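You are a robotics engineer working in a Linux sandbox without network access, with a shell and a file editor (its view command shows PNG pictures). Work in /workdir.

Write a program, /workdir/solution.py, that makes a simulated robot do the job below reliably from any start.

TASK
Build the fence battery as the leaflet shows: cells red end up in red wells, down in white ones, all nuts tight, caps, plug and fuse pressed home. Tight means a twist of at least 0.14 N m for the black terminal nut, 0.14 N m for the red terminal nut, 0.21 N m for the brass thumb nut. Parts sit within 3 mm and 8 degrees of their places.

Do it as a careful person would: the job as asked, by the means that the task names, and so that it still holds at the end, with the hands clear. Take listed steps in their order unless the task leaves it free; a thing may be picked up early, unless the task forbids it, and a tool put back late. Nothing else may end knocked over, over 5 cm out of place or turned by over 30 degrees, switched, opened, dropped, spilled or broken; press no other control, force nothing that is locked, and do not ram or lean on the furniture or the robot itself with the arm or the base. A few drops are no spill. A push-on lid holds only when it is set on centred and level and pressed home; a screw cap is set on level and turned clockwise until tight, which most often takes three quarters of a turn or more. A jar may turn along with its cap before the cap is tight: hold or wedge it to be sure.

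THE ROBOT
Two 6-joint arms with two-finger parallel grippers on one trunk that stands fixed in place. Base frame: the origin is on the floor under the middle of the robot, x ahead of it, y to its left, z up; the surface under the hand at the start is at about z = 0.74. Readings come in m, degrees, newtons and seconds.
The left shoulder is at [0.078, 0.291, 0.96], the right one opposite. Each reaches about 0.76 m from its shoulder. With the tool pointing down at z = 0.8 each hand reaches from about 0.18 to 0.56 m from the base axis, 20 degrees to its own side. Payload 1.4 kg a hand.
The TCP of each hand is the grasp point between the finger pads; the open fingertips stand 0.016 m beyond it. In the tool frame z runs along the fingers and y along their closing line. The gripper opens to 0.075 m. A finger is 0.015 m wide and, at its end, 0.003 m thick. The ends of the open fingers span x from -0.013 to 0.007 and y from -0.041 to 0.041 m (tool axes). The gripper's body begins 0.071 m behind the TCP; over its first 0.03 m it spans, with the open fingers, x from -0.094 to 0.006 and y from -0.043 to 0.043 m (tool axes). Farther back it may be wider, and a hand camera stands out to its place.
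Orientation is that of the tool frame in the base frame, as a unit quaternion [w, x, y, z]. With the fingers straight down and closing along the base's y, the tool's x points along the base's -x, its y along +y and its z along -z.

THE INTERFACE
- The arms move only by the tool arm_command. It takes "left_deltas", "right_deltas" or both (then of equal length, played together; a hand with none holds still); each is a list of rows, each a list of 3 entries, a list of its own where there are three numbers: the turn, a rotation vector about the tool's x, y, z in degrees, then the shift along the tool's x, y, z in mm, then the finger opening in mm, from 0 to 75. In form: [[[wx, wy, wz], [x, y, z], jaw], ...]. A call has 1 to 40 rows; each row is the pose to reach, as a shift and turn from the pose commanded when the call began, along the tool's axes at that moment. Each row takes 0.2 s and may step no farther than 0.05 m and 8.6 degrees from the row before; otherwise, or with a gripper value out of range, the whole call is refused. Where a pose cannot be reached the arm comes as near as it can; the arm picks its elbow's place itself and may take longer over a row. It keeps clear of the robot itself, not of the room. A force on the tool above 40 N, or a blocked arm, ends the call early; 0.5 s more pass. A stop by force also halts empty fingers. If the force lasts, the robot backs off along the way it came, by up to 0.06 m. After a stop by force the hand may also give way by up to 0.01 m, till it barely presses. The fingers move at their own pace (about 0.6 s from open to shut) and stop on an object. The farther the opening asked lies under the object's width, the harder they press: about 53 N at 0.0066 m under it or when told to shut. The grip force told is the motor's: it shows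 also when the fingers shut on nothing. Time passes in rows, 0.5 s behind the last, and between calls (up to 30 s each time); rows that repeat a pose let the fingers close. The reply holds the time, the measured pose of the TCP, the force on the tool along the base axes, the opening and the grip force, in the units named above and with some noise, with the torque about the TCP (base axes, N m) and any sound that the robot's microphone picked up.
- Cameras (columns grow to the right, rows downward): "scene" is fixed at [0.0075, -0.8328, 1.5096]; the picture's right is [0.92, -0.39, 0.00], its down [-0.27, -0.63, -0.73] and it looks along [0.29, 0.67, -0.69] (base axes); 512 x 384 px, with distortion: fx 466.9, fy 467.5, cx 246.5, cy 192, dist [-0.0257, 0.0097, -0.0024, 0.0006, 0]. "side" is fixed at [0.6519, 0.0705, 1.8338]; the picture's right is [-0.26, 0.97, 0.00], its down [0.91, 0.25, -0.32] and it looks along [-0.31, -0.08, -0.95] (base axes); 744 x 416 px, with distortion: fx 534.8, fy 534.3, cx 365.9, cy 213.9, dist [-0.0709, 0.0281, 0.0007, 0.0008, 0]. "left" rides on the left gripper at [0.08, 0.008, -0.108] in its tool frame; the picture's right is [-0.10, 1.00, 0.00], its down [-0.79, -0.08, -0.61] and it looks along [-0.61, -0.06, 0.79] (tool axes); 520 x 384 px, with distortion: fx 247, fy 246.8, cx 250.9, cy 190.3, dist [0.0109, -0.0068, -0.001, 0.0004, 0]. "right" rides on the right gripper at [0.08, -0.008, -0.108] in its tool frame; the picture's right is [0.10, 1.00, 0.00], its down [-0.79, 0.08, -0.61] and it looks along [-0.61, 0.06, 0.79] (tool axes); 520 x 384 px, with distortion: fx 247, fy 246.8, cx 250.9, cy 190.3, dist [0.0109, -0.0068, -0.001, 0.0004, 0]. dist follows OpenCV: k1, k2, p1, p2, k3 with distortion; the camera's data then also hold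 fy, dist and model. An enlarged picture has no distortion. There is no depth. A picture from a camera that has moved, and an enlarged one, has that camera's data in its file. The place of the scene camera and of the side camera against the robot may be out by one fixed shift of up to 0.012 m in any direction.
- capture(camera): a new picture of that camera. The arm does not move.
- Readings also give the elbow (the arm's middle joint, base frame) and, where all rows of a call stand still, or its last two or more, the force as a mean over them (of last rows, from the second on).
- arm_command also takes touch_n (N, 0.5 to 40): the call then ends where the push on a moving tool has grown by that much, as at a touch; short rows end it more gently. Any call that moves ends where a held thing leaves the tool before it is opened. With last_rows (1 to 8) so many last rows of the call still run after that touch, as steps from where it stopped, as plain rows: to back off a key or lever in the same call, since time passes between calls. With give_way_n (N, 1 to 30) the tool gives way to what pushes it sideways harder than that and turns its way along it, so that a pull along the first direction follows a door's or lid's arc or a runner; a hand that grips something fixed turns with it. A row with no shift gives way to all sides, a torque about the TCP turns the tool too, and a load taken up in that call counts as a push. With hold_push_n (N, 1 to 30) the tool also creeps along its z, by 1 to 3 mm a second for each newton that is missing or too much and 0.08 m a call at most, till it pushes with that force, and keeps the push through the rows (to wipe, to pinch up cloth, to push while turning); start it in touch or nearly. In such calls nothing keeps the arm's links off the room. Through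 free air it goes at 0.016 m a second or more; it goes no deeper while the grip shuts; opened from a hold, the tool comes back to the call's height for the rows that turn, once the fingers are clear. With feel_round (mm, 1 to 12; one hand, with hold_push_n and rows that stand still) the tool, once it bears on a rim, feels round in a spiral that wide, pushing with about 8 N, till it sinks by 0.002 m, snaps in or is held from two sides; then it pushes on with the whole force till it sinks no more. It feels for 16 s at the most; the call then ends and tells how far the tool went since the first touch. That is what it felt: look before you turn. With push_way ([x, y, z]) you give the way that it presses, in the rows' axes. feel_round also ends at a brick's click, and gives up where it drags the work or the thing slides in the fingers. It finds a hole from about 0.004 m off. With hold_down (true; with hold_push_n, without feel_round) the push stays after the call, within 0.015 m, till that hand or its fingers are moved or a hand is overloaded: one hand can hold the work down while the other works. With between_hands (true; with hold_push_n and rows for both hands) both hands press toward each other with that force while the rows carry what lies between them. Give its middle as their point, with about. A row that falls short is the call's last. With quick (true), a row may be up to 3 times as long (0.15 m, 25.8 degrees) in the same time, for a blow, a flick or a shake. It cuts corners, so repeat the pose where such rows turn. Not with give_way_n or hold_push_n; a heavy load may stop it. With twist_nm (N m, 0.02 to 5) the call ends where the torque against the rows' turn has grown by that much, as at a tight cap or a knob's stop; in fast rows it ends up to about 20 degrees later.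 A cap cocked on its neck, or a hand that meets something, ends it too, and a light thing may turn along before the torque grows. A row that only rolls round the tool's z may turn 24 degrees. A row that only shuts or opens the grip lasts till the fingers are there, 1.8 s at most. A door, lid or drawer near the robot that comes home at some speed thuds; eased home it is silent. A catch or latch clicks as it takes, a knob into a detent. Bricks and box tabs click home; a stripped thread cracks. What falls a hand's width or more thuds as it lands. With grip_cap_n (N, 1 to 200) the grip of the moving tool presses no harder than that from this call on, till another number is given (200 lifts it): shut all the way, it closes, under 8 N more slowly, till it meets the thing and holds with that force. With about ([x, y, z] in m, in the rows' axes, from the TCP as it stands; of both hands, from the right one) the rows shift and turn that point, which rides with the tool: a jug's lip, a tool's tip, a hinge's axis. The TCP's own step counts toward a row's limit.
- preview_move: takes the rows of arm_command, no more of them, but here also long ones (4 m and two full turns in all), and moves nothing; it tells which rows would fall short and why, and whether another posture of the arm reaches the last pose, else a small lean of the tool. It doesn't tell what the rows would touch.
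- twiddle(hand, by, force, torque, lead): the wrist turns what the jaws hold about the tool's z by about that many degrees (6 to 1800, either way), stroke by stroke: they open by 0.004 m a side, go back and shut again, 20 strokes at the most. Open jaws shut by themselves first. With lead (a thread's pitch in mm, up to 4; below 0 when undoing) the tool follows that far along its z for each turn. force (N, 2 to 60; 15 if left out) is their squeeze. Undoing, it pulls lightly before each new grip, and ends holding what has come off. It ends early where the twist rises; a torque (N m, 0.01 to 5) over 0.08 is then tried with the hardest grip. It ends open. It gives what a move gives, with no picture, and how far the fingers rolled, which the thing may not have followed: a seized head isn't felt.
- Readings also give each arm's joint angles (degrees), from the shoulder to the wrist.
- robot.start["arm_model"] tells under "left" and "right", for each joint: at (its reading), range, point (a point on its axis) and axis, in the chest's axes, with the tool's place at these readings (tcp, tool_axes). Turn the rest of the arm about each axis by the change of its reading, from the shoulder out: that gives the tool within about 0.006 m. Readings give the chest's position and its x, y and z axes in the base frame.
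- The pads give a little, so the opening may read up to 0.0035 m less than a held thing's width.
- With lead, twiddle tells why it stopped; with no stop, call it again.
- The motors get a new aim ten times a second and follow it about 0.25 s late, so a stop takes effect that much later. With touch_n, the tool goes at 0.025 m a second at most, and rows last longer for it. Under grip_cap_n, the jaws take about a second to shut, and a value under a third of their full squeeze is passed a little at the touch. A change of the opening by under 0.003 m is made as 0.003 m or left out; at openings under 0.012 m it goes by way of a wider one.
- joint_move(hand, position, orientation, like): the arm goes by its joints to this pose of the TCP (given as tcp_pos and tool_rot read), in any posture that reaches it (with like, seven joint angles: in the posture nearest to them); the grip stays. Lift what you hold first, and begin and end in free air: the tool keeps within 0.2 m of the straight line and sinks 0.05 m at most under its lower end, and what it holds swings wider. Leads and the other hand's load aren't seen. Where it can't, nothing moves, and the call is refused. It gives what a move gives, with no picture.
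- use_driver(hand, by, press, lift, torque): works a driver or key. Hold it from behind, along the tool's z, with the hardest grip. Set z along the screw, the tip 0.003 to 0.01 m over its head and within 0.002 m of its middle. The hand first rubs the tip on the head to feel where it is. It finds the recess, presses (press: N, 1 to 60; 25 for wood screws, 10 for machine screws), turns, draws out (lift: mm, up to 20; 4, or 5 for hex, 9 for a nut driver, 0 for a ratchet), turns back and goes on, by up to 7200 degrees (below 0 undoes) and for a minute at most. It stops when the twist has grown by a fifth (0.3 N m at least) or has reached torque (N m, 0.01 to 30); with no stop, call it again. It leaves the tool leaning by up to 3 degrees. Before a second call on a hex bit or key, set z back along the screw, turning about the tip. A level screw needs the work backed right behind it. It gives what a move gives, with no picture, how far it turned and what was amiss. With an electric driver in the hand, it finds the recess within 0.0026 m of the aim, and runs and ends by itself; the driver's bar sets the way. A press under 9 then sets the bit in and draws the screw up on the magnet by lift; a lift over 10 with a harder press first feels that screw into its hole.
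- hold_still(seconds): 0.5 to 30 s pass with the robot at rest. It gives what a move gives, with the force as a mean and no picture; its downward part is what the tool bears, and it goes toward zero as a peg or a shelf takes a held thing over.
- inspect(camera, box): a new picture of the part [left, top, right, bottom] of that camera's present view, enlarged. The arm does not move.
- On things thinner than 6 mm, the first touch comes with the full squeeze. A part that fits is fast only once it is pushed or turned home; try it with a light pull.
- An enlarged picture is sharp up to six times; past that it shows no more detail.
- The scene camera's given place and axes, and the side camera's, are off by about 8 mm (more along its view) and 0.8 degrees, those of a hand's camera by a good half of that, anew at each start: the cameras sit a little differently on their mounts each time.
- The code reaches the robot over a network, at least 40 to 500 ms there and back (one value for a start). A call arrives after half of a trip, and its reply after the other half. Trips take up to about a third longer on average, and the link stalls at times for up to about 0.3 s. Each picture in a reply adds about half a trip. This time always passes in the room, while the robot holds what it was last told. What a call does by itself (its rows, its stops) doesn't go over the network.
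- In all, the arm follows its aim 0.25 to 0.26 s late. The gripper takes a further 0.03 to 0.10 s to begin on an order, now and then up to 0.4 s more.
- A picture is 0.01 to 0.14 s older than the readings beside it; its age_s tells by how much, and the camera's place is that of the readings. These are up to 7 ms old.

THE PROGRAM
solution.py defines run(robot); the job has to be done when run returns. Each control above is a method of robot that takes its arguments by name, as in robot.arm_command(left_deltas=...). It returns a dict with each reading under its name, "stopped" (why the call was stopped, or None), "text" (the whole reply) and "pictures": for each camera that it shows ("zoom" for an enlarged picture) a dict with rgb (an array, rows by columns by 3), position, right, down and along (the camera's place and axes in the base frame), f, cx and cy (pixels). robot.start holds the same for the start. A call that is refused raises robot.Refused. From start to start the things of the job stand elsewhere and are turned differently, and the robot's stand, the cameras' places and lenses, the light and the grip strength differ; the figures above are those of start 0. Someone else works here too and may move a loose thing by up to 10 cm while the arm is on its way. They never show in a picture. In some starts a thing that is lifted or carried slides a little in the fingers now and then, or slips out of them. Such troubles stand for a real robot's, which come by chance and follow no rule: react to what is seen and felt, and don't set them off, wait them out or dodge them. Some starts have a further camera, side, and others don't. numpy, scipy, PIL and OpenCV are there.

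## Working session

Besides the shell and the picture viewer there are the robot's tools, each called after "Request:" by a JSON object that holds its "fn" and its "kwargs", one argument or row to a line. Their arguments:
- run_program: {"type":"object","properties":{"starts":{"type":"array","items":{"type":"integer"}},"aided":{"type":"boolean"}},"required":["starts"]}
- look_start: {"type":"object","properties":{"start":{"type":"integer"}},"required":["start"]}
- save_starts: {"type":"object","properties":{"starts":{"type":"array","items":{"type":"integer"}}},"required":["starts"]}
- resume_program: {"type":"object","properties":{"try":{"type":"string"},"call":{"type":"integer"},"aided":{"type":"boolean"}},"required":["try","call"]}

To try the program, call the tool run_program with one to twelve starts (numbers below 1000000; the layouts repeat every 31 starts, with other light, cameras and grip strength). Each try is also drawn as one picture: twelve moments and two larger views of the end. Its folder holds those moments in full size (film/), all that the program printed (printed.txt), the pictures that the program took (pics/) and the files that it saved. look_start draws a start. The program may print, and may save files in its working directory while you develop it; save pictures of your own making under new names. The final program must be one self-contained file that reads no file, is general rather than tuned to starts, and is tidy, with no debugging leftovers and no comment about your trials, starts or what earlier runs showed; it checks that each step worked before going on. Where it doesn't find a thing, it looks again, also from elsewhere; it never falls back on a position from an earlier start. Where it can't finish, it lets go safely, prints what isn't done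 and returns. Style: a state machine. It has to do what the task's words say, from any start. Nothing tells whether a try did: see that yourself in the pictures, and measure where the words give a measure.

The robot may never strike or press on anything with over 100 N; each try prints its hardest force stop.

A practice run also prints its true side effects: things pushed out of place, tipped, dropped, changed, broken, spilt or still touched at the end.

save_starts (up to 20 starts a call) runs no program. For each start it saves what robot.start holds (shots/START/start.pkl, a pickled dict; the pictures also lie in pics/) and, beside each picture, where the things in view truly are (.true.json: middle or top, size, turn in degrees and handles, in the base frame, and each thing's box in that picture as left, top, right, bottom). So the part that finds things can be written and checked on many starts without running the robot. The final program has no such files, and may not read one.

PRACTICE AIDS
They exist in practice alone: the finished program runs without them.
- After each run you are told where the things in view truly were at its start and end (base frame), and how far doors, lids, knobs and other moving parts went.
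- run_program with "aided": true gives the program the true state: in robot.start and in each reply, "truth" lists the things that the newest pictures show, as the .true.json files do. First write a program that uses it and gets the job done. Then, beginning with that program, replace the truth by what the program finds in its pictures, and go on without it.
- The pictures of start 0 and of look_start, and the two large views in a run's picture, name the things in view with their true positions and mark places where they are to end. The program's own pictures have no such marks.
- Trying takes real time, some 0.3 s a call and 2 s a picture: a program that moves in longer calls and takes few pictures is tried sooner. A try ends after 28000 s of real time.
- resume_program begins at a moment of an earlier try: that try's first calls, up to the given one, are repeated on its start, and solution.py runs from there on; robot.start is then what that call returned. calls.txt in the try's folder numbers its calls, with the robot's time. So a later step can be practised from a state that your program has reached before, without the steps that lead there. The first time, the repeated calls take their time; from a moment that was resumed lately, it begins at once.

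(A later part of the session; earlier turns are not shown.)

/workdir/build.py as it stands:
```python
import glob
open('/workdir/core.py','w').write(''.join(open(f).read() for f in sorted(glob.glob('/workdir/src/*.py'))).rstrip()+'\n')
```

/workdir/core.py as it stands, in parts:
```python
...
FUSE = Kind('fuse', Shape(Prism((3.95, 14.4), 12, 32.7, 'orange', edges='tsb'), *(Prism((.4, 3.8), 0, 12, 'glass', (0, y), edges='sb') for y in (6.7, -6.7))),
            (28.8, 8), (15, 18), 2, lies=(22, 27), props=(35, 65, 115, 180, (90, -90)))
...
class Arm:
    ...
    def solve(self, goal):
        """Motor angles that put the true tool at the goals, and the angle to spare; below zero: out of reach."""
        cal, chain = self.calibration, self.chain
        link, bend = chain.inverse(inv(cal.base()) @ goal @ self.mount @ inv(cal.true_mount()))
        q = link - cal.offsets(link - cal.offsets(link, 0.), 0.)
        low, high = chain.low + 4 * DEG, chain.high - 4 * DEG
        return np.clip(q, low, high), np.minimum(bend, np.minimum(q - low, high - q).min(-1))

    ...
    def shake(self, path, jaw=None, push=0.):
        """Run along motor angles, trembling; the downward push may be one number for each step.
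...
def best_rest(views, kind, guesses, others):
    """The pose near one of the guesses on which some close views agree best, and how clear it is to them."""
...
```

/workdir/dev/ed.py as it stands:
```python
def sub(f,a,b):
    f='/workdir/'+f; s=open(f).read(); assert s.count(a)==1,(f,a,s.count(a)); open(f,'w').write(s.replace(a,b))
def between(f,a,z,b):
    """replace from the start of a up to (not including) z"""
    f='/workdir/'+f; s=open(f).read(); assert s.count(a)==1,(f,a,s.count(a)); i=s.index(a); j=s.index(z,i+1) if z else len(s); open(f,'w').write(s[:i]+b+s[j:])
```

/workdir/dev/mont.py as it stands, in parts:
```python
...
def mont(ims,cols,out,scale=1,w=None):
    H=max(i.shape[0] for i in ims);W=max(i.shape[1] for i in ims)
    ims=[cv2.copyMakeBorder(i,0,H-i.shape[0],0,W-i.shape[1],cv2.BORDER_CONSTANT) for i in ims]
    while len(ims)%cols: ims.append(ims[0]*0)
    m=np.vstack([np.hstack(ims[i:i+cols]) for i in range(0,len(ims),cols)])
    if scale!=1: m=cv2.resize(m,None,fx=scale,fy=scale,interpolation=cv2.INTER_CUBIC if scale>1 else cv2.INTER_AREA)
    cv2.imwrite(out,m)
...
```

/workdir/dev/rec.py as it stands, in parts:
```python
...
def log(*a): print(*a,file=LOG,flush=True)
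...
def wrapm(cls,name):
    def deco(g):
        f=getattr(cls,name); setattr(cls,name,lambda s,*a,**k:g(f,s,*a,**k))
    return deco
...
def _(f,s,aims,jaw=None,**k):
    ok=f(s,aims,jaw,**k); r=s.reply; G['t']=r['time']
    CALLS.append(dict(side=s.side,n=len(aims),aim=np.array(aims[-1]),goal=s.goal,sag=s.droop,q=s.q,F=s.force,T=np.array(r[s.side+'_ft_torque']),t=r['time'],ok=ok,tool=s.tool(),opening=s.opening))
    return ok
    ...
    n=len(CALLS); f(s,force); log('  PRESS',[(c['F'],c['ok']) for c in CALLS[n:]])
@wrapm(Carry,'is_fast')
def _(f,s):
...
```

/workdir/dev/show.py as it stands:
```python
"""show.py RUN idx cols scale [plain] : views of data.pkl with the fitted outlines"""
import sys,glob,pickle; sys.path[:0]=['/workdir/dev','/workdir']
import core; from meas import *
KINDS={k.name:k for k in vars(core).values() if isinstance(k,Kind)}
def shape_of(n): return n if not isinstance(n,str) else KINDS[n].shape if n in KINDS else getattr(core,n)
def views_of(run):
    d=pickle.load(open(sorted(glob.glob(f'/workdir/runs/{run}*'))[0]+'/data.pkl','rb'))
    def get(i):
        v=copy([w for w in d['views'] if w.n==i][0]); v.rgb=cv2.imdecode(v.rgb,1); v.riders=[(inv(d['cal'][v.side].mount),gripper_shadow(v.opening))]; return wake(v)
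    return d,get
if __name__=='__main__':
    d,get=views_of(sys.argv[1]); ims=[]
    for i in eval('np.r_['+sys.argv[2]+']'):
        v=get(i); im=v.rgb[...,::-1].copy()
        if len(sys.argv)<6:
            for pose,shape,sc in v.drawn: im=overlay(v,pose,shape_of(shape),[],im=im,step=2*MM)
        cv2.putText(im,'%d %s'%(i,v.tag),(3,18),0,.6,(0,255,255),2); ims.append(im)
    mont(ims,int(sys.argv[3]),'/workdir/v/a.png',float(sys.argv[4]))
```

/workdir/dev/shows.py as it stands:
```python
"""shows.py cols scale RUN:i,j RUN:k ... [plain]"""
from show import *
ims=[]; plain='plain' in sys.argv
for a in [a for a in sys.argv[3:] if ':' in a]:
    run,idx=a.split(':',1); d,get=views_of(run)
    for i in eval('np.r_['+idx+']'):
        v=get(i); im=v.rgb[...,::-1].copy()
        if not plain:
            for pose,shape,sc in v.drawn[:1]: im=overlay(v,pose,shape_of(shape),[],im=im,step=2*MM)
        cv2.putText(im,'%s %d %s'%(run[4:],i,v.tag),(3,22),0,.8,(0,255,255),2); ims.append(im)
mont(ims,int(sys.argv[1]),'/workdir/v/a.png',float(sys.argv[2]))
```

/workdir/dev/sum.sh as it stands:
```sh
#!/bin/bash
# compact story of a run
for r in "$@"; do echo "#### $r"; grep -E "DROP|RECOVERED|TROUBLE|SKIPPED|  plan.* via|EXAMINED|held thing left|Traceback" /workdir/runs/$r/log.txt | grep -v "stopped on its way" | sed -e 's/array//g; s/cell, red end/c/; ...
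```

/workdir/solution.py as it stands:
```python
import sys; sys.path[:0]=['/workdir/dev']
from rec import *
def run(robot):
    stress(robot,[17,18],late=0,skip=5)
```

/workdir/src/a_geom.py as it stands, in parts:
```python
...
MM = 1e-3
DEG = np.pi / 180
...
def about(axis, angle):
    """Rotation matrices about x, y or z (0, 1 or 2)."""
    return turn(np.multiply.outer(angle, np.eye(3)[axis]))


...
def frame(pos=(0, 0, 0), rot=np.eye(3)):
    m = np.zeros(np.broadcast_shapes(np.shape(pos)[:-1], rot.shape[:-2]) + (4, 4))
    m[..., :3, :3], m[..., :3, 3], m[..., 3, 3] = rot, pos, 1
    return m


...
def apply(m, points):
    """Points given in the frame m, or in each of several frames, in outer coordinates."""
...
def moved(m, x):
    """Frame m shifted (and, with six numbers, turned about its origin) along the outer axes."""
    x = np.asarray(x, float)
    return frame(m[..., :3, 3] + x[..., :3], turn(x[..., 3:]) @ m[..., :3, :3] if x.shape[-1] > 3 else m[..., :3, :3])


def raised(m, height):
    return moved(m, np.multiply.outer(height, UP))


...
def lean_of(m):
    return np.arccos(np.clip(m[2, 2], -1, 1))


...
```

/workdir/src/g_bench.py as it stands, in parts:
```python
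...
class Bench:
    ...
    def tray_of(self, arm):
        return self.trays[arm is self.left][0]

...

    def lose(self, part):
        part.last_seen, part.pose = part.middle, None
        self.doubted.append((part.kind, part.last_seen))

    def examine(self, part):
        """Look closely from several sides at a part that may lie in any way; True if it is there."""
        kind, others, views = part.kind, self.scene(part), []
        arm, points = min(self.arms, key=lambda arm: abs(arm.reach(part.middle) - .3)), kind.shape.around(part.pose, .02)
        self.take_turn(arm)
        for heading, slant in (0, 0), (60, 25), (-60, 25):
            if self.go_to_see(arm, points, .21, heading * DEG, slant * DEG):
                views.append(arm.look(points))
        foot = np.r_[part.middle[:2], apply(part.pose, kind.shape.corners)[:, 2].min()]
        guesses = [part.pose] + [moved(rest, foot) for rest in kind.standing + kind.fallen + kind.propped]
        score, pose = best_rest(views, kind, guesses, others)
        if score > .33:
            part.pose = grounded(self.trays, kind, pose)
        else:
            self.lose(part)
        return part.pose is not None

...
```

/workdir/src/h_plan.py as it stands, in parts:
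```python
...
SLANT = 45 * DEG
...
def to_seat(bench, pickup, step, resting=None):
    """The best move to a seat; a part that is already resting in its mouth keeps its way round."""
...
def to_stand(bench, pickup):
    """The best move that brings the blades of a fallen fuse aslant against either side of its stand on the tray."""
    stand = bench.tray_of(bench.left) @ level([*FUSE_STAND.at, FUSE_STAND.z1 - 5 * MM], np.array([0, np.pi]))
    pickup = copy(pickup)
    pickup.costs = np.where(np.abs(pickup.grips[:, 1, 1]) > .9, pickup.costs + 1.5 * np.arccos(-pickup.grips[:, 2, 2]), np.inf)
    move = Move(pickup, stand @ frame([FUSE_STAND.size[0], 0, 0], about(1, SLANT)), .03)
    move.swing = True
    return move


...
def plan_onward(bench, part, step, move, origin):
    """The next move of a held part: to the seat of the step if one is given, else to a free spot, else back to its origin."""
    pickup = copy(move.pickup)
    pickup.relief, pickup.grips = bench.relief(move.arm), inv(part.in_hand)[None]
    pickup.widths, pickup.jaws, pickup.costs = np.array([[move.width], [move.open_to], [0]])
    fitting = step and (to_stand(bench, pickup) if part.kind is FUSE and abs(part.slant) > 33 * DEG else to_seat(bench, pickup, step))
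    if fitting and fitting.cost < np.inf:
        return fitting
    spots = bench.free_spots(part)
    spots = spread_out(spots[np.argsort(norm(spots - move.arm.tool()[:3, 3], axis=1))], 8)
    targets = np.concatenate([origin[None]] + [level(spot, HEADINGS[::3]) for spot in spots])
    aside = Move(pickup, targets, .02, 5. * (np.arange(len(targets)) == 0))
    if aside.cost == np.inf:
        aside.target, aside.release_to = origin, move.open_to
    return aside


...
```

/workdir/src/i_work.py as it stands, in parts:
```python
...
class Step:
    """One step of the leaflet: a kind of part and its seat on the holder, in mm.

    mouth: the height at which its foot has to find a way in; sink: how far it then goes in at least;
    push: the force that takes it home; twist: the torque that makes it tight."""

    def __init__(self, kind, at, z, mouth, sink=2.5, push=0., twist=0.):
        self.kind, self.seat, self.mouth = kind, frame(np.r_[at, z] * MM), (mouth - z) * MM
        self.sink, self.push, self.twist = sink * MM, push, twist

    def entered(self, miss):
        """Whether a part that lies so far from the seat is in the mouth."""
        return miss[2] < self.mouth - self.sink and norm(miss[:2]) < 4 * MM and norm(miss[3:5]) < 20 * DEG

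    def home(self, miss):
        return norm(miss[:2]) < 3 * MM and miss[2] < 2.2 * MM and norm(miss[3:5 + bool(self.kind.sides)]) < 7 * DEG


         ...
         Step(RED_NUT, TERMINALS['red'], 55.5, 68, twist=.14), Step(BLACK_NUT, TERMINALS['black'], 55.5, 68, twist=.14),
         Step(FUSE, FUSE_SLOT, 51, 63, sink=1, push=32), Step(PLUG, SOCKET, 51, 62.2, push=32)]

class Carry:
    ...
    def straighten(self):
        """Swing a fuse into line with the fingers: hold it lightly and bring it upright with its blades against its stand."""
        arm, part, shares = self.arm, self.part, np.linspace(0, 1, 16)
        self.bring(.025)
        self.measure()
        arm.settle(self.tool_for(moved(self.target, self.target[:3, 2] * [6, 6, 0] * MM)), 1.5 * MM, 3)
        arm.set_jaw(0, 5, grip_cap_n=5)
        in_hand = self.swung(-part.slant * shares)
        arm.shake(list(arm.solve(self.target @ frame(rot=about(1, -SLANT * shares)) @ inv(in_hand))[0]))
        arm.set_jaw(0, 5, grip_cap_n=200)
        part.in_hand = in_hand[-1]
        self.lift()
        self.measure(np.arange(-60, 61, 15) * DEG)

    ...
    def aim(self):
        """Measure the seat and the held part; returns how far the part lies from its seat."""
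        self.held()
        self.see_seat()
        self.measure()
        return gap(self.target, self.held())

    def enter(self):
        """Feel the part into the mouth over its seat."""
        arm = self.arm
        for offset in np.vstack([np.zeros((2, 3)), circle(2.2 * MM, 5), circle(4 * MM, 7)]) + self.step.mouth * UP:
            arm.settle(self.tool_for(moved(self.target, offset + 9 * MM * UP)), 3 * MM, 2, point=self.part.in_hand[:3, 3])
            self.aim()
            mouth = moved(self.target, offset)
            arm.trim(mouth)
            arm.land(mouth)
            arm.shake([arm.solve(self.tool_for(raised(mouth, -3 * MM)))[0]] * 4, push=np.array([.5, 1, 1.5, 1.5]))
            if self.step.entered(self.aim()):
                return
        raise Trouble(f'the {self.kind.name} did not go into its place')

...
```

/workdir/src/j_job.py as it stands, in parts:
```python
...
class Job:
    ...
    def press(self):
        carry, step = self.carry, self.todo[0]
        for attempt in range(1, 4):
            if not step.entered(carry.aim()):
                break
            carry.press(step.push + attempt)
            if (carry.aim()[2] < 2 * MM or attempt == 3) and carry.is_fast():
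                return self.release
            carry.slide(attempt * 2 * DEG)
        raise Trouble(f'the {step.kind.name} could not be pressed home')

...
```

```bash
cd /workdir; cp -r src bak/044; cd dev; python3 - <<'E'
from ed import *
sub('src/i_work.py','''    mouth: the height at which its foot has to find a way in; sink: how far it then goes in at least;
    push: the force that takes it home; twist: the torque that makes it tight."""

    def __init__(self, kind, at, z, mouth, sink=2.5, push=0., twist=0.):
        self.kind, self.seat, self.mouth = kind, frame(np.r_[at, z] * MM), (mouth - z) * MM
        self.sink, self.push, self.twist = sink * MM, push, twist
''','''    mouth: the height at which its foot has to find a way in; probe: how deep it is aimed to feel for that way;
    sink: how far it then goes in at least; push: the force that takes it home; twist: the torque that makes it tight."""

    def __init__(self, kind, at, z, mouth, probe=3, sink=2.5, push=0., twist=0.):
        self.kind, self.seat, self.mouth = kind, frame(np.r_[at, z] * MM), (mouth - z) * MM
        self.probe, self.sink, self.push, self.twist = probe * MM, sink * MM, push, twist
''')
sub('src/i_work.py','51, 63, sink=1, push=32','51, 63, probe=13, sink=3.2, push=32')
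sub('src/i_work.py','raised(mouth, -3 * MM)','raised(mouth, -self.step.probe)')
sub('src/j_job.py','(carry.aim()[2] < 2 * MM or attempt == 3) and','carry.aim()[2] < (1 + attempt) * MM and')
sub('src/i_work.py','''        arm.shake(list(arm.solve(self.target @ frame(rot=about(1, -SLANT * shares)) @ inv(in_hand))[0]))
''','''        beyond = np.outer(shares, self.target[:3, 2] * [-11, -11, -8] * MM)
        arm.shake(list(arm.solve(moved(self.target @ frame(rot=about(1, -SLANT * shares)) @ inv(in_hand), beyond))[0]))
''')
sub('src/h_plan.py','FUSE_STAND.z1 - 5 * MM','FUSE_STAND.z1 - 8 * MM')
sub('src/g_bench.py','''        score, pose = best_rest(views, kind, guesses, others)
''','''        score, pose = best_rest(views, kind, [guess for guess in guesses if self.supported(kind, guess)], others)
''')
sub('src/g_bench.py','''    def lose(self, part):''','''    def supported(self, kind, pose):
        """Whether a part can stay in this pose: a fuse stands upright only in its stand or its slot."""
        if kind is not FUSE or lean_of(pose) > 25 * DEG:
            return True
        slots = apply(self.tray_of(self.left), [*FUSE_STAND.at, 0]), apply(self.holder, np.r_[FUSE_SLOT, 0] * MM)
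        return any(norm((pose[:3, 3] - slot)[:2]) < .02 for slot in slots)

    def lose(self, part):''')
E
grep -n "def moved" -A8 ../src/a_geom.py; grep -n "def askew" -A5 ../src/*.py; cat t_exam.py
```

```text
75:def moved(m, x):
76-    """Frame m shifted (and, with six numbers, turned about its origin) along the outer axes."""
77-    x = np.asarray(x, float)
78-    return frame(m[..., :3, 3] + x[..., :3], turn(x[..., 3:]) @ m[..., :3, :3] if x.shape[-1] > 3 else m[..., :3, :3])
79-
80-
81-def raised(m, height):
82-    return moved(m, np.multiply.outer(height, UP))
83-
../src/a_geom.py:93:def askew(m):
../src/a_geom.py-94-    return lean_of(m) > 25 * DEG
../src/a_geom.py-95-
../src/a_geom.py-96-
../src/a_geom.py-97-def wrap(angle, period=2 * np.pi):
../src/a_geom.py-98-    return (angle + period / 2) % period - period / 2
"""t_exam.py RUN... : redo each examine from its recorded views, starting from a poor guess"""
from t_hold import *
import time,itertools
rng=np.random.default_rng(0)
for run in sys.argv[1:]:
    d,get=views_of(run); cks=sorted(int(f.split('ck_')[1][:-4]) for f in glob.glob(f'/workdir/runs/{run}/ck_*'))
    groups=[list(g) for k,g in itertools.groupby(d['views'],lambda v:v.tag) if k=='examine']
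    if run=='042_start14': groups.append([v for v in d['views'] if v.n in(89,97)])
    for g in groups:
        pose,name,sc=max((x for v in g for x in v.drawn),key=lambda x:x[2]); kind=KINDS[name]; vs=[get(v.n) for v in g[:3]]
        b=job_at(run,cks[len(cks)//2]).bench; m=apply(pose,kind.shape.middle); t=time.process_time()
        foot=np.r_[m[:2]+rng.normal(0,.004,2),apply(pose,kind.shape.corners)[:,2].min()+rng.normal(0,.003)]
        s,p=rec._br(vs,kind,[moved(r,foot) for r in kind.standing+kind.fallen+kind.propped],b.scene(*b.parts))
        print(run[4:],[v.n for v in vs],name,'old %.2f lean %.0f'%(sc,lean_of(pose)/DEG),'new %.2f lean %.0f'%(s,lean_of(p)/DEG),'axis %.0f'%(np.arccos(min(1,p[:3,2]@pose[:3,2]))/DEG),((apply(p,kind.shape.middle)-m)*1000).round(),'cpu %.0f'%(time.process_time()-t),flush=True)
```

```bash
cd /workdir/dev; python3 - <<'E'
from ed import *
sub('src/h_plan.py','''    fitting = step and (to_stand(bench, pickup) if part.kind is FUSE and abs(part.slant) > 33 * DEG else to_seat(bench, pickup, step))
    if fitting and fitting.cost < np.inf:
        return fitting
''','''    slant = abs(part.slant) if part.kind is FUSE else 0
    for wanted, plan in (slant < 33 * DEG, lambda: to_seat(bench, pickup, step)), (slant > 12 * DEG, lambda: to_stand(bench, pickup)):
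        onward = step and wanted and plan()
        if onward and onward.cost < np.inf:
            return onward
''')
sub('dev/rec.py',"t=r['time'],ok=ok,","t=r['time'],ok=ok,grip=r[s.side+'_gripper_force'],")
sub('dev/rec.py',"@wrapm(Carry,'is_fast')","""@wrapm(Carry,'straighten')
def _(f,s):
    n=len(CALLS); f(s); log('  SWING',[(c['grip'],c['F'],(c['tool'][:3,3]*1000).round()) for c in CALLS[n:]][-5:])
@wrapm(Carry,'is_fast')""")
E
cd ..; python3 build.py; sed -i 's/stress(.*/stress(robot,[17],late=0,skip=4)/' solution.py; cat solution.py; python3 -c "import core"
```

```text
import sys; sys.path[:0]=['/workdir/dev']
from rec import *
def run(robot):
    stress(robot,[17],late=0,skip=4)
```

Request:
{"fn": "run_program", "kwargs": {
  "starts": [7,3,10,5],
  "aided": true
}}

```text
start 7: the program ran to its end; ended at 1347 s after 704 calls; force stops 0; side effects: none; picture: runs/044_start7/film.png
truly, at the start (base frame, m): cell holder middle [0.48, -0.177, 0.806], turned -88.0 degrees; lithium cell middle [0.595, 0.025, 0.784], turned -89.0 degrees; lithium cell middle [0.53, 0.024, 0.784], turned 91.0 degrees; lithium cell middle [0.594, 0.087, 0.784], turned -89.0 degrees; lithium cell middle [0.529, 0.086, 0.784], turned 91.0 degrees; lithium cell middle [0.594, 0.149, 0.784], turned -89.0 degrees; lithium cell middle [0.529, 0.148, 0.784], turned 91.0 degrees; lithium cell middle [0.593, 0.211, 0.784], turned -89.0 degrees; lithium cell middle [0.528, 0.21, 0.784], turned 91.0 degrees; copper link plate middle [0.493, -0.42, 0.757], turned -90.0 degrees; copper link plate middle [0.493, -0.54, 0.757], turned -90.0 degrees; clear terminal guard middle [0.588, -0.48, 0.769], turned -90.0 degrees; black terminal nut middle [0.402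, 0.239, 0.759], turned 5.0 degrees; red terminal nut middle [0.444, 0.148, 0.759], turned -89.0 degrees; brass thumb nut middle [0.413, -0.384, 0.756], turned -90.0 degrees; white stud cap middle [0.374, -0.527, 0.758], turned -44.0 degrees
truly, at the end (base frame, m): cell holder middle [0.48, -0.177, 0.806], turned -88.0 degrees; lithium cell middle [0.595, 0.025, 0.784], turned -89.0 degrees; lithium cell middle [0.53, 0.025, 0.784], turned 91.0 degrees; lithium cell middle [0.594, 0.087, 0.784], turned -89.0 degrees; lithium cell middle [0.53, 0.087, 0.784], turned 91.0 degrees; lithium cell middle [0.594, 0.149, 0.784], turned -89.0 degrees; lithium cell middle [0.529, 0.148, 0.784], turned 91.0 degrees; lithium cell middle [0.593, 0.211, 0.784], turned -89.0 degrees; lithium cell middle [0.528, 0.21, 0.784], turned 91.0 degrees; copper link plate middle [0.493, -0.42, 0.757], turned -90.0 degrees; copper link plate middle [0.493, -0.54, 0.757], turned -90.0 degrees; clear terminal guard middle [0.588, -0.48, 0.769], turned -90.0 degrees; black terminal nut middle [0.402, 0.239, 0.759], turned 5.0 degrees; red terminal nut middle [0.444, 0.148, 0.759], turned -89.0 degrees; brass thumb nut middle [0.413, -0.384, 0.756], turned -90.0 degrees; white stud cap middle [0.374, -0.527, 0.758], turned -44.0 degrees
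Trouble: the right arm was stopped on its way
Trouble: no arm can take the fuse where it lies
Trouble: no arm can take the fuse where it lies
Trouble: a fuse was not found
Not done: fuse

start 3: the program ran to its end; ended at 467 s after 231 calls; force stops 0; side effects: none; picture: runs/044_start3/film.png
truly, at the start (base frame, m): cell holder middle [0.499, -0.034, 0.806], turned -91.0 degrees; lithium cell middle [0.646, 0.172, 0.784], turned -91.0 degrees; lithium cell middle [0.581, 0.173, 0.784], turned 89.0 degrees; lithium cell middle [0.647, 0.234, 0.784], turned -91.0 degrees; lithium cell middle [0.582, 0.235, 0.784], turned 89.0 degrees; lithium cell middle [0.649, 0.295, 0.784], turned -91.0 degrees; lithium cell middle [0.584, 0.297, 0.784], turned 89.0 degrees; lithium cell middle [0.65, 0.357, 0.784], turned -91.0 degrees; lithium cell middle [0.585, 0.359, 0.784], turned 89.0 degrees; copper link plate middle [0.543, -0.27, 0.757], turned -90.0 degrees; copper link plate middle [0.543, -0.39, 0.757], turned -90.0 degrees; clear terminal guard middle [0.638, -0.33, 0.769], turned -90.0 degrees; black terminal nut middle [0.469, 0.37, 0.759], turned -123.0 degrees; red terminal nut middle [0.499, 0.299, 0.759], turned -91.0 degrees; brass thumb nut middle [0.463, -0.234, 0.756], turned -90.0 degrees; white stud cap middle [0.464, -0.393, 0.758], turned 75.0 degrees
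truly, at the end (base frame, m): cell holder middle [0.499, -0.034, 0.806], turned -91.0 degrees; lithium cell middle [0.646, 0.172, 0.784], turned -91.0 degrees; lithium cell middle [0.581, 0.173, 0.784], turned 89.0 degrees; lithium cell middle [0.647, 0.233, 0.784], turned -91.0 degrees; lithium cell middle [0.529, 0.197, 0.784], turned 86.0 degrees; lithium cell middle [0.649, 0.295, 0.784], turned -91.0 degrees; lithium cell middle [0.583, 0.297, 0.784], turned 88.0 degrees; lithium cell middle [0.65, 0.357, 0.784], turned -91.0 degrees; lithium cell middle [0.585, 0.359, 0.784], turned 89.0 degrees; copper link plate middle [0.543, -0.27, 0.757], turned -90.0 degrees; copper link plate middle [0.543, -0.39, 0.757], turned -90.0 degrees; clear terminal guard middle [0.638, -0.33, 0.769], turned -90.0 degrees; black terminal nut middle [0.469, 0.37, 0.759], turned -123.0 degrees; red terminal nut middle [0.473, 0.293, 0.759], turned -82.0 degrees; brass thumb nut middle [0.463, -0.234, 0.756], turned -90.0 degrees; white stud cap middle [0.464, -0.393, 0.758], turned 75.0 degrees
Trouble: the left arm was stopped on its way
Trouble: the left arm was stopped on its way
Trouble: the fingers did not close on the fuse as they should
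Trouble: the left arm was stopped on its way
Not done: fuse

start 10: the program ran to its end; ended at 1318 s after 784 calls; force stops 0; side effects: none; picture: runs/044_start10/film.png
truly, at the start (base frame, m): cell holder middle [0.382, -0.221, 0.806], turned -87.0 degrees; lithium cell middle [0.551, -0.027, 0.784], turned -90.0 degrees; lithium cell middle [0.486, -0.027, 0.784], turned 90.0 degrees; lithium cell middle [0.551, 0.035, 0.784], turned -90.0 degrees; lithium cell middle [0.486, 0.035, 0.784], turned 90.0 degrees; lithium cell middle [0.55, 0.097, 0.784], turned -90.0 degrees; lithium cell middle [0.485, 0.097, 0.784], turned 90.0 degrees; lithium cell middle [0.55, 0.159, 0.784], turned -90.0 degrees; lithium cell middle [0.485, 0.159, 0.784], turned 90.0 degrees; copper link plate middle [0.442, -0.475, 0.757], turned -92.0 degrees; copper link plate middle [0.439, -0.595, 0.757], turned -92.0 degrees; clear terminal guard middle [0.536, -0.537, 0.769], turned -92.0 degrees; black terminal nut middle [0.31, 0.177, 0.759], turned -135.0 degrees; red terminal nut middle [0.4, 0.097, 0.759], turned -90.0 degrees; brass thumb nut middle [0.363, -0.436, 0.756], turned -92.0 degrees; white stud cap middle [0.342, -0.535, 0.758], turned -12.0 degrees
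truly, at the end (base frame, m): cell holder middle [0.382, -0.221, 0.806], turned -87.0 degrees; lithium cell middle [0.551, -0.027, 0.784], turned -90.0 degrees; lithium cell middle [0.486, -0.027, 0.784], turned 90.0 degrees; lithium cell middle [0.551, 0.035, 0.784], turned -90.0 degrees; lithium cell middle [0.486, 0.035, 0.784], turned 90.0 degrees; lithium cell middle [0.55, 0.097, 0.784], turned -90.0 degrees; lithium cell middle [0.485, 0.097, 0.784], turned 90.0 degrees; lithium cell middle [0.55, 0.159, 0.784], turned -90.0 degrees; lithium cell middle [0.485, 0.159, 0.784], turned 90.0 degrees; copper link plate middle [0.442, -0.475, 0.757], turned -92.0 degrees; copper link plate middle [0.439, -0.595, 0.757], turned -92.0 degrees; clear terminal guard middle [0.536, -0.537, 0.769], turned -92.0 degrees; black terminal nut middle [0.31, 0.177, 0.759], turned -135.0 degrees; red terminal nut middle [0.4, 0.097, 0.759], turned -90.0 degrees; brass thumb nut middle [0.363, -0.436, 0.756], turned -92.0 degrees; white stud cap middle [0.342, -0.535, 0.758], turned -12.0 degrees
Trouble: the right arm was stopped on its way
Trouble: a fuse was not found
Trouble: a fuse was not found
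Trouble: a fuse was not found
Not done: fuse

start 5: the program ran to its end; ended at 595 s after 253 calls; force stops 0; side effects: none; picture: runs/044_start5/film.png
truly, at the start (base frame, m): cell holder middle [0.32, -0.181, 0.806], turned -81.0 degrees; lithium cell middle [0.493, 0.024, 0.784], turned -90.0 degrees; lithium cell middle [0.428, 0.024, 0.784], turned 90.0 degrees; lithium cell middle [0.493, 0.086, 0.784], turned -90.0 degrees; lithium cell middle [0.428, 0.086, 0.784], turned 90.0 degrees; lithium cell middle [0.493, 0.148, 0.784], turned -90.0 degrees; lithium cell middle [0.428, 0.148, 0.784], turned 90.0 degrees; lithium cell middle [0.493, 0.21, 0.784], turned -90.0 degrees; lithium cell middle [0.428, 0.21, 0.784], turned 90.0 degrees; copper link plate middle [0.393, -0.42, 0.757], turned -90.0 degrees; copper link plate middle [0.393, -0.54, 0.757], turned -90.0 degrees; clear terminal guard middle [0.488, -0.48, 0.769], turned -90.0 degrees; black terminal nut middle [0.343, 0.21, 0.759], turned -90.0 degrees; red terminal nut middle [0.343, 0.148, 0.759], turned -90.0 degrees; brass thumb nut middle [0.284, -0.39, 0.756], turned 13.0 degrees; white stud cap middle [0.275, -0.568, 0.758], turned -116.0 degrees
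truly, at the end (base frame, m): cell holder middle [0.32, -0.181, 0.806], turned -81.0 degrees; lithium cell middle [0.493, 0.024, 0.784], turned -90.0 degrees; lithium cell middle [0.428, 0.024, 0.784], turned 90.0 degrees; lithium cell middle [0.493, 0.086, 0.784], turned -90.0 degrees; lithium cell middle [0.428, 0.086, 0.784], turned 90.0 degrees; lithium cell middle [0.493, 0.148, 0.784], turned -90.0 degrees; lithium cell middle [0.428, 0.148, 0.784], turned 90.0 degrees; lithium cell middle [0.493, 0.21, 0.784], turned -90.0 degrees; lithium cell middle [0.428, 0.21, 0.784], turned 90.0 degrees; copper link plate middle [0.393, -0.42, 0.757], turned -90.0 degrees; copper link plate middle [0.393, -0.54, 0.757], turned -90.0 degrees; clear terminal guard middle [0.488, -0.48, 0.769], turned -90.0 degrees; black terminal nut middle [0.343, 0.21, 0.759], turned -90.0 degrees; red terminal nut middle [0.343, 0.148, 0.759], turned -90.0 degrees; brass thumb nut middle [0.284, -0.39, 0.756], turned 13.0 degrees; white stud cap middle [0.275, -0.568, 0.758], turned -116.0 degrees
Trouble: the right arm was stopped on its way
Trouble: the fuse does not lie where it was seen
Trouble: the fingers did not get round the fuse
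Trouble: something is in the way of setting the fuse down
Not done: fuse
```

```bash
cd /workdir; N=30 dev/sum.sh 044_start7 044_start3 044_start10 044_start5; grep -h SWING runs/044*/log.txt | cut -c1-400; for r in 7 3 10 5; do echo "## $r"; sed -n '/DROP fuse/,$p' runs/044_start$r/log.txt | grep -E "rest |locate fuse|  ! |inhand|sight|shut" | cut -c1-120 | head -14; done
```

```text
#### 044_start7
DROP fuse row 5 of 10 at [ 0.4 -0.1 0.9]
 EXAMINED [ 447. -114. 758.] lean 82 ('cell holder', 0, ([-29.7, 54.2, -48.5]))
 EXAMINED [ 443. -111. 769.] lean 68 ('cell holder', 0, ([-33.4, 57.1, -37.3]))
TROUBLE no arm can take the fuse where it lies
 EXAMINED [ 453. -120. 750.] lean 77 ('cell holder', 0, ([-24.1, 48.7, -55.9]))
 EXAMINED [ 446. -126. 761.] lean 100 ('cell holder', 0, ([-31.3, 42.3, -44.6]))
TROUBLE no arm can take the fuse where it lies
TROUBLE a fuse was not found
SKIPPED fuse
#### 044_start3
DROP fuse row 2 of 13 at [0.5 0.2 0.9]
 EXAMINED [527. 241. 753.] lean 89 ('', 180, ([-55.8, 1.6, -30.8]))
 EXAMINED [527. 241. 754.] lean 92 ('', 180, ([-55.9, 0.7, -29.9]))
 plan c down left via cost 0.5 tilt 20 head -50>-50 hold 52.4
DROP c down row 6 of 16 at [0.5 0.2 0.9]
 EXAMINED [526. 242. 755.] lean 93 ('', 180, ([ -3.8, 41.6, -29.5]))
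 plan fuse left via swing cost 5.4 tilt 7 head -2>-2 hold 24.7
TROUBLE the fingers did not close on the fuse as they should
 EXAMINED [547. 299. 754.] lean 93 ('red terminal nut', 0, ([46.9, -4.9, -4.7]))
 EXAMINED [547. 296. 754.] lean 83 ('', 180, ([-36.5, -5.9, -30. ]))
 plan red terminal nut left via cost 0.8 tilt 10 head -50>30 hold 2.7
DROP red terminal nut row 2 of 14 at [0.5 0.3 0.8]
SKIPPED fuse
#### 044_start10
DROP fuse row 6 of 12 at [ 0.4 -0.1 0.9]
TROUBLE a fuse was not found
TROUBLE a fuse was not found
TROUBLE a fuse was not found
SKIPPED fuse
#### 044_start5
DROP fuse row 4 of 18 at [0.4 0. 0.9]
 EXAMINED [359. 79. 763.] lean 37 ('red terminal nut', 0, ([ 14.9, -64.6, 3.9]))
 EXAMINED [350. 80. 765.] lean 87 ('red terminal nut', 0, ([ 5.4, -63.8, 6.4]))
 plan fuse right via cost 11.3 tilt 12 head 85>144 hold 24.0
TROUBLE the fuse does not lie where it was seen
 EXAMINED [349. 76. 764.] lean 88 ('red terminal nut', 0, ([ 4.5, -67.4, 4.6]))
 EXAMINED [350. 78. 764.] lean 89 ('red terminal nut', 0, ([ 5.4, -66.1, 4.7]))
 plan fuse left via cost 18.1 tilt 29 head -93>40 hold 26.7
 EXAMINED [350. 77. 764.] lean 88 ('red terminal nut', 0, ([ 5.3, -67.2, 4.8]))
 plan fuse left via cost 14.0 tilt 28 head -93>40 hold 26.7
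TROUBLE the fingers did not get round the fuse
 EXAMINED [350. 83. 774.] lean 88 ('red terminal nut', 0, ([ 5.7, -60.6, 14.6]))
 plan fuse right via cost 9.9 tilt 18 head 85>144 hold 18.8
 EXAMINED [349. 72. 776.] lean 94 ('red terminal nut', 0, ([ 4.2, -71.9, 16.7]))
 plan fuse left via cost 10.3 tilt 14 head -100>-140 hold 19.3
TROUBLE something is in the way of setting the fuse down
 plan fuse left via cost inf tilt 30 head -139>-99 hold 17.2
SKIPPED fuse
## 7
  sight 54 0.02 (fit 0.21) [-1.2  0.1 -1.3  0.   0.1 -0.3]
  sight 54 0.01 (fit 0.28) [-4.3 -2.7 -2.5  0.  -0.1  0.1]
  locate fuse scores 0.21 0.19 0.18 0.15 0.14 0.14 None
  locate fuse scores 0.21 0.19 0.17 0.15 0.11 0.10 None
  locate fuse scores 0.39 0.37 0.22 0.17 0.11 0.09 None
  locate fuse scores 0.16 0.14 0.12 0.10 0.08 0.07 None
  locate fuse scores 0.40 0.25 0.22 0.15 0.12 0.09 (array([-5., 68., 17.]), 95)
  rest [126, 127, 128] 0.47 cpu 6.7
  rest [129, 130, 131] 0.43 cpu 7.5
  sight 133 0.01 (fit 0.22) [-0.7  0.3 -3.8  0.  -0.1  2.2]
  sight 133 0.02 (fit 0.22) [-0.   0.2 -4.5  0.  -0.   0. ]
  locate fuse scores 0.22 0.20 0.17 0.14 0.14 0.14 None
  locate fuse scores 0.20 0.18 0.16 0.14 0.14 0.13 None
  locate fuse scores 0.41 0.24 0.22 0.20 0.14 0.12 (array([   9., -331.,    9.]), 0)
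## 3
  locate fuse scores 0.63 0.19 0.16 0.07 (array([ 17., 272.,   9.]), 0)
  rest [61, 62, 63] 0.62 cpu 7.8
  rest [64, 65, 66] 0.58 cpu 7.4
  sight 67 0.57 (fit 0.63) [-1.2  0.9  0.3 -0.2 -0.  -0. ]
  sight 68 0.70 (fit 0.74) [-0.6 -0.2  0.5 -0.1 -0.1 -0. ]
  shut 30.7 59N [-0.1 -0.5  0.2 -0.1  0.  -0.1]
  inhand 69 0.74 0.75 n220 [-0.2 -0.5  0.1  0.4  0.  -0.2] y -0.5 open 30.7 slant 20
  rest [70, 71, 72] 0.63 cpu 8.6
  sight 73 0.00 (fit 0.00) [-9.6 -0.   0.   0.   0.   0. ]
  sight 74 0.00 (fit 0.02) [-2.3  1.4  0.9 -0.4 -3.6  1. ]
  shut 0.0 0N [-0.  -0.2 -0.   0.  -0.  -0. ]
  locate fuse scores 0.71 0.26 0.12 0.09 (array([ 28., 329.,   9.]), 0)
  rest [82, 83, 84] 0.54 cpu 6.9
  rest [85, 86, 87] 0.67 cpu 6.9
## 10
  locate fuse scores 0.26 0.24 0.20 0.18 0.15 0.15 None
  locate fuse scores 0.28 0.25 0.22 0.19 0.17 0.12 None
  locate fuse scores 0.21 0.16 0.13 0.10 0.05 0.04 None
  locate fuse scores 0.26 0.23 0.16 0.15 0.13 0.12 None
  locate fuse scores 0.16 0.11 0.10 0.08 0.05 0.03 None
  locate fuse scores 0.22 0.15 0.15 0.15 0.12 0.12 None
  locate fuse scores 0.18 0.16 0.14 0.13 0.10 0.06 None
  locate fuse scores 0.28 0.21 0.20 0.18 0.15 0.14 None
  locate fuse scores 0.28 0.20 0.17 0.16 0.15 0.12 None
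  locate fuse scores 0.18 0.17 0.14 0.11 0.10 0.06 None
  locate fuse scores 0.23 0.23 0.22 0.12 0.11 0.11 None
  locate fuse scores 0.12 0.11 0.11 0.07 0.00 0.00 None
  locate fuse scores 0.22 0.13 0.12 0.12 0.10 0.07 None
  locate fuse scores 0.37 0.20 0.13 0.12 0.10 0.03 (array([  16., -224.,   14.]), 3)
## 5
  locate fuse scores 0.63 0.35 0.19 0.14 0.00 (array([101., 245.,  16.]), 93)
  rest [58, 59, 60] 0.41 cpu 7.6
  rest [61, 62, 63] 0.35 cpu 7.3
  sight 64 0.46 (fit 0.23) [ 1.2 10.5  4.1 -3.5  5.  -6.3]
  rest [65, 66, 67] 0.32 cpu 8.7
  locate fuse scores 0.71 0.43 0.36 0.08 0.08 0.00 (array([ 71., 269.,  11.]), 76)
  rest [75, 76, 77] 0.45 cpu 7.8
  rest [78, 79, 80] 0.39 cpu 7.5
  sight 81 0.49 (fit 0.38) [ 3.3 -1.  -0.1  0.7 -1.  -9.6]
  rest [82, 83, 84] 0.37 cpu 6.6
  sight 85 0.34 (fit 0.29) [  4.7   3.3  -0.2  -0.3  -1.1 -10.2]
  sight 86 0.43 (fit 0.41) [ 2.8 -1.3  0.9  0.1 -1.5 -8.9]
    ! 206 455.4 None [('the left forearm leant on something, up to 5 N', '')]
    ! 207 458.4 None [('the left forearm leant on something, up to 6 N', '')]
```

```bash
cd /workdir/dev; python3 shows.py 4 .55 044_start5:58,59,60,64,85,86 044_start7:126,127 ; cp ../v/a.png ../v/c.png; python3 - <<'E'
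from show import *
d,get=views_of('044_start10')
print([(v.n,v.tag) for v in d['views'][48:75]])
ims=[]
for i in range(54,66):
    v=get(i); im=v.rgb[...,::-1].copy(); cv2.putText(im,'%d %s'%(i,v.tag),(3,22),0,.8,(0,255,255),2); ims.append(im)
mont(ims[:12],4,'/workdir/v/b.png',.6)
E
```

```text
[(48, 'survey'), (49, 'survey'), (50, 'sight'), (51, 'sight'), (52, 'sight'), (53, 'measure'), (54, 'survey'), (55, 'survey'), (56, 'survey'), (57, 'survey'), (58, 'survey'), (59, 'survey'), (60, 'survey'), (61, 'survey'), (62, 'survey'), (63, 'survey'), (64, 'survey'), (65, 'survey'), (66, 'survey'), (67, 'survey'), (68, 'survey'), (69, 'survey'), (70, 'survey'), (71, 'survey'), (72, 'survey'), (73, 'survey'), (74, 'survey')]
```

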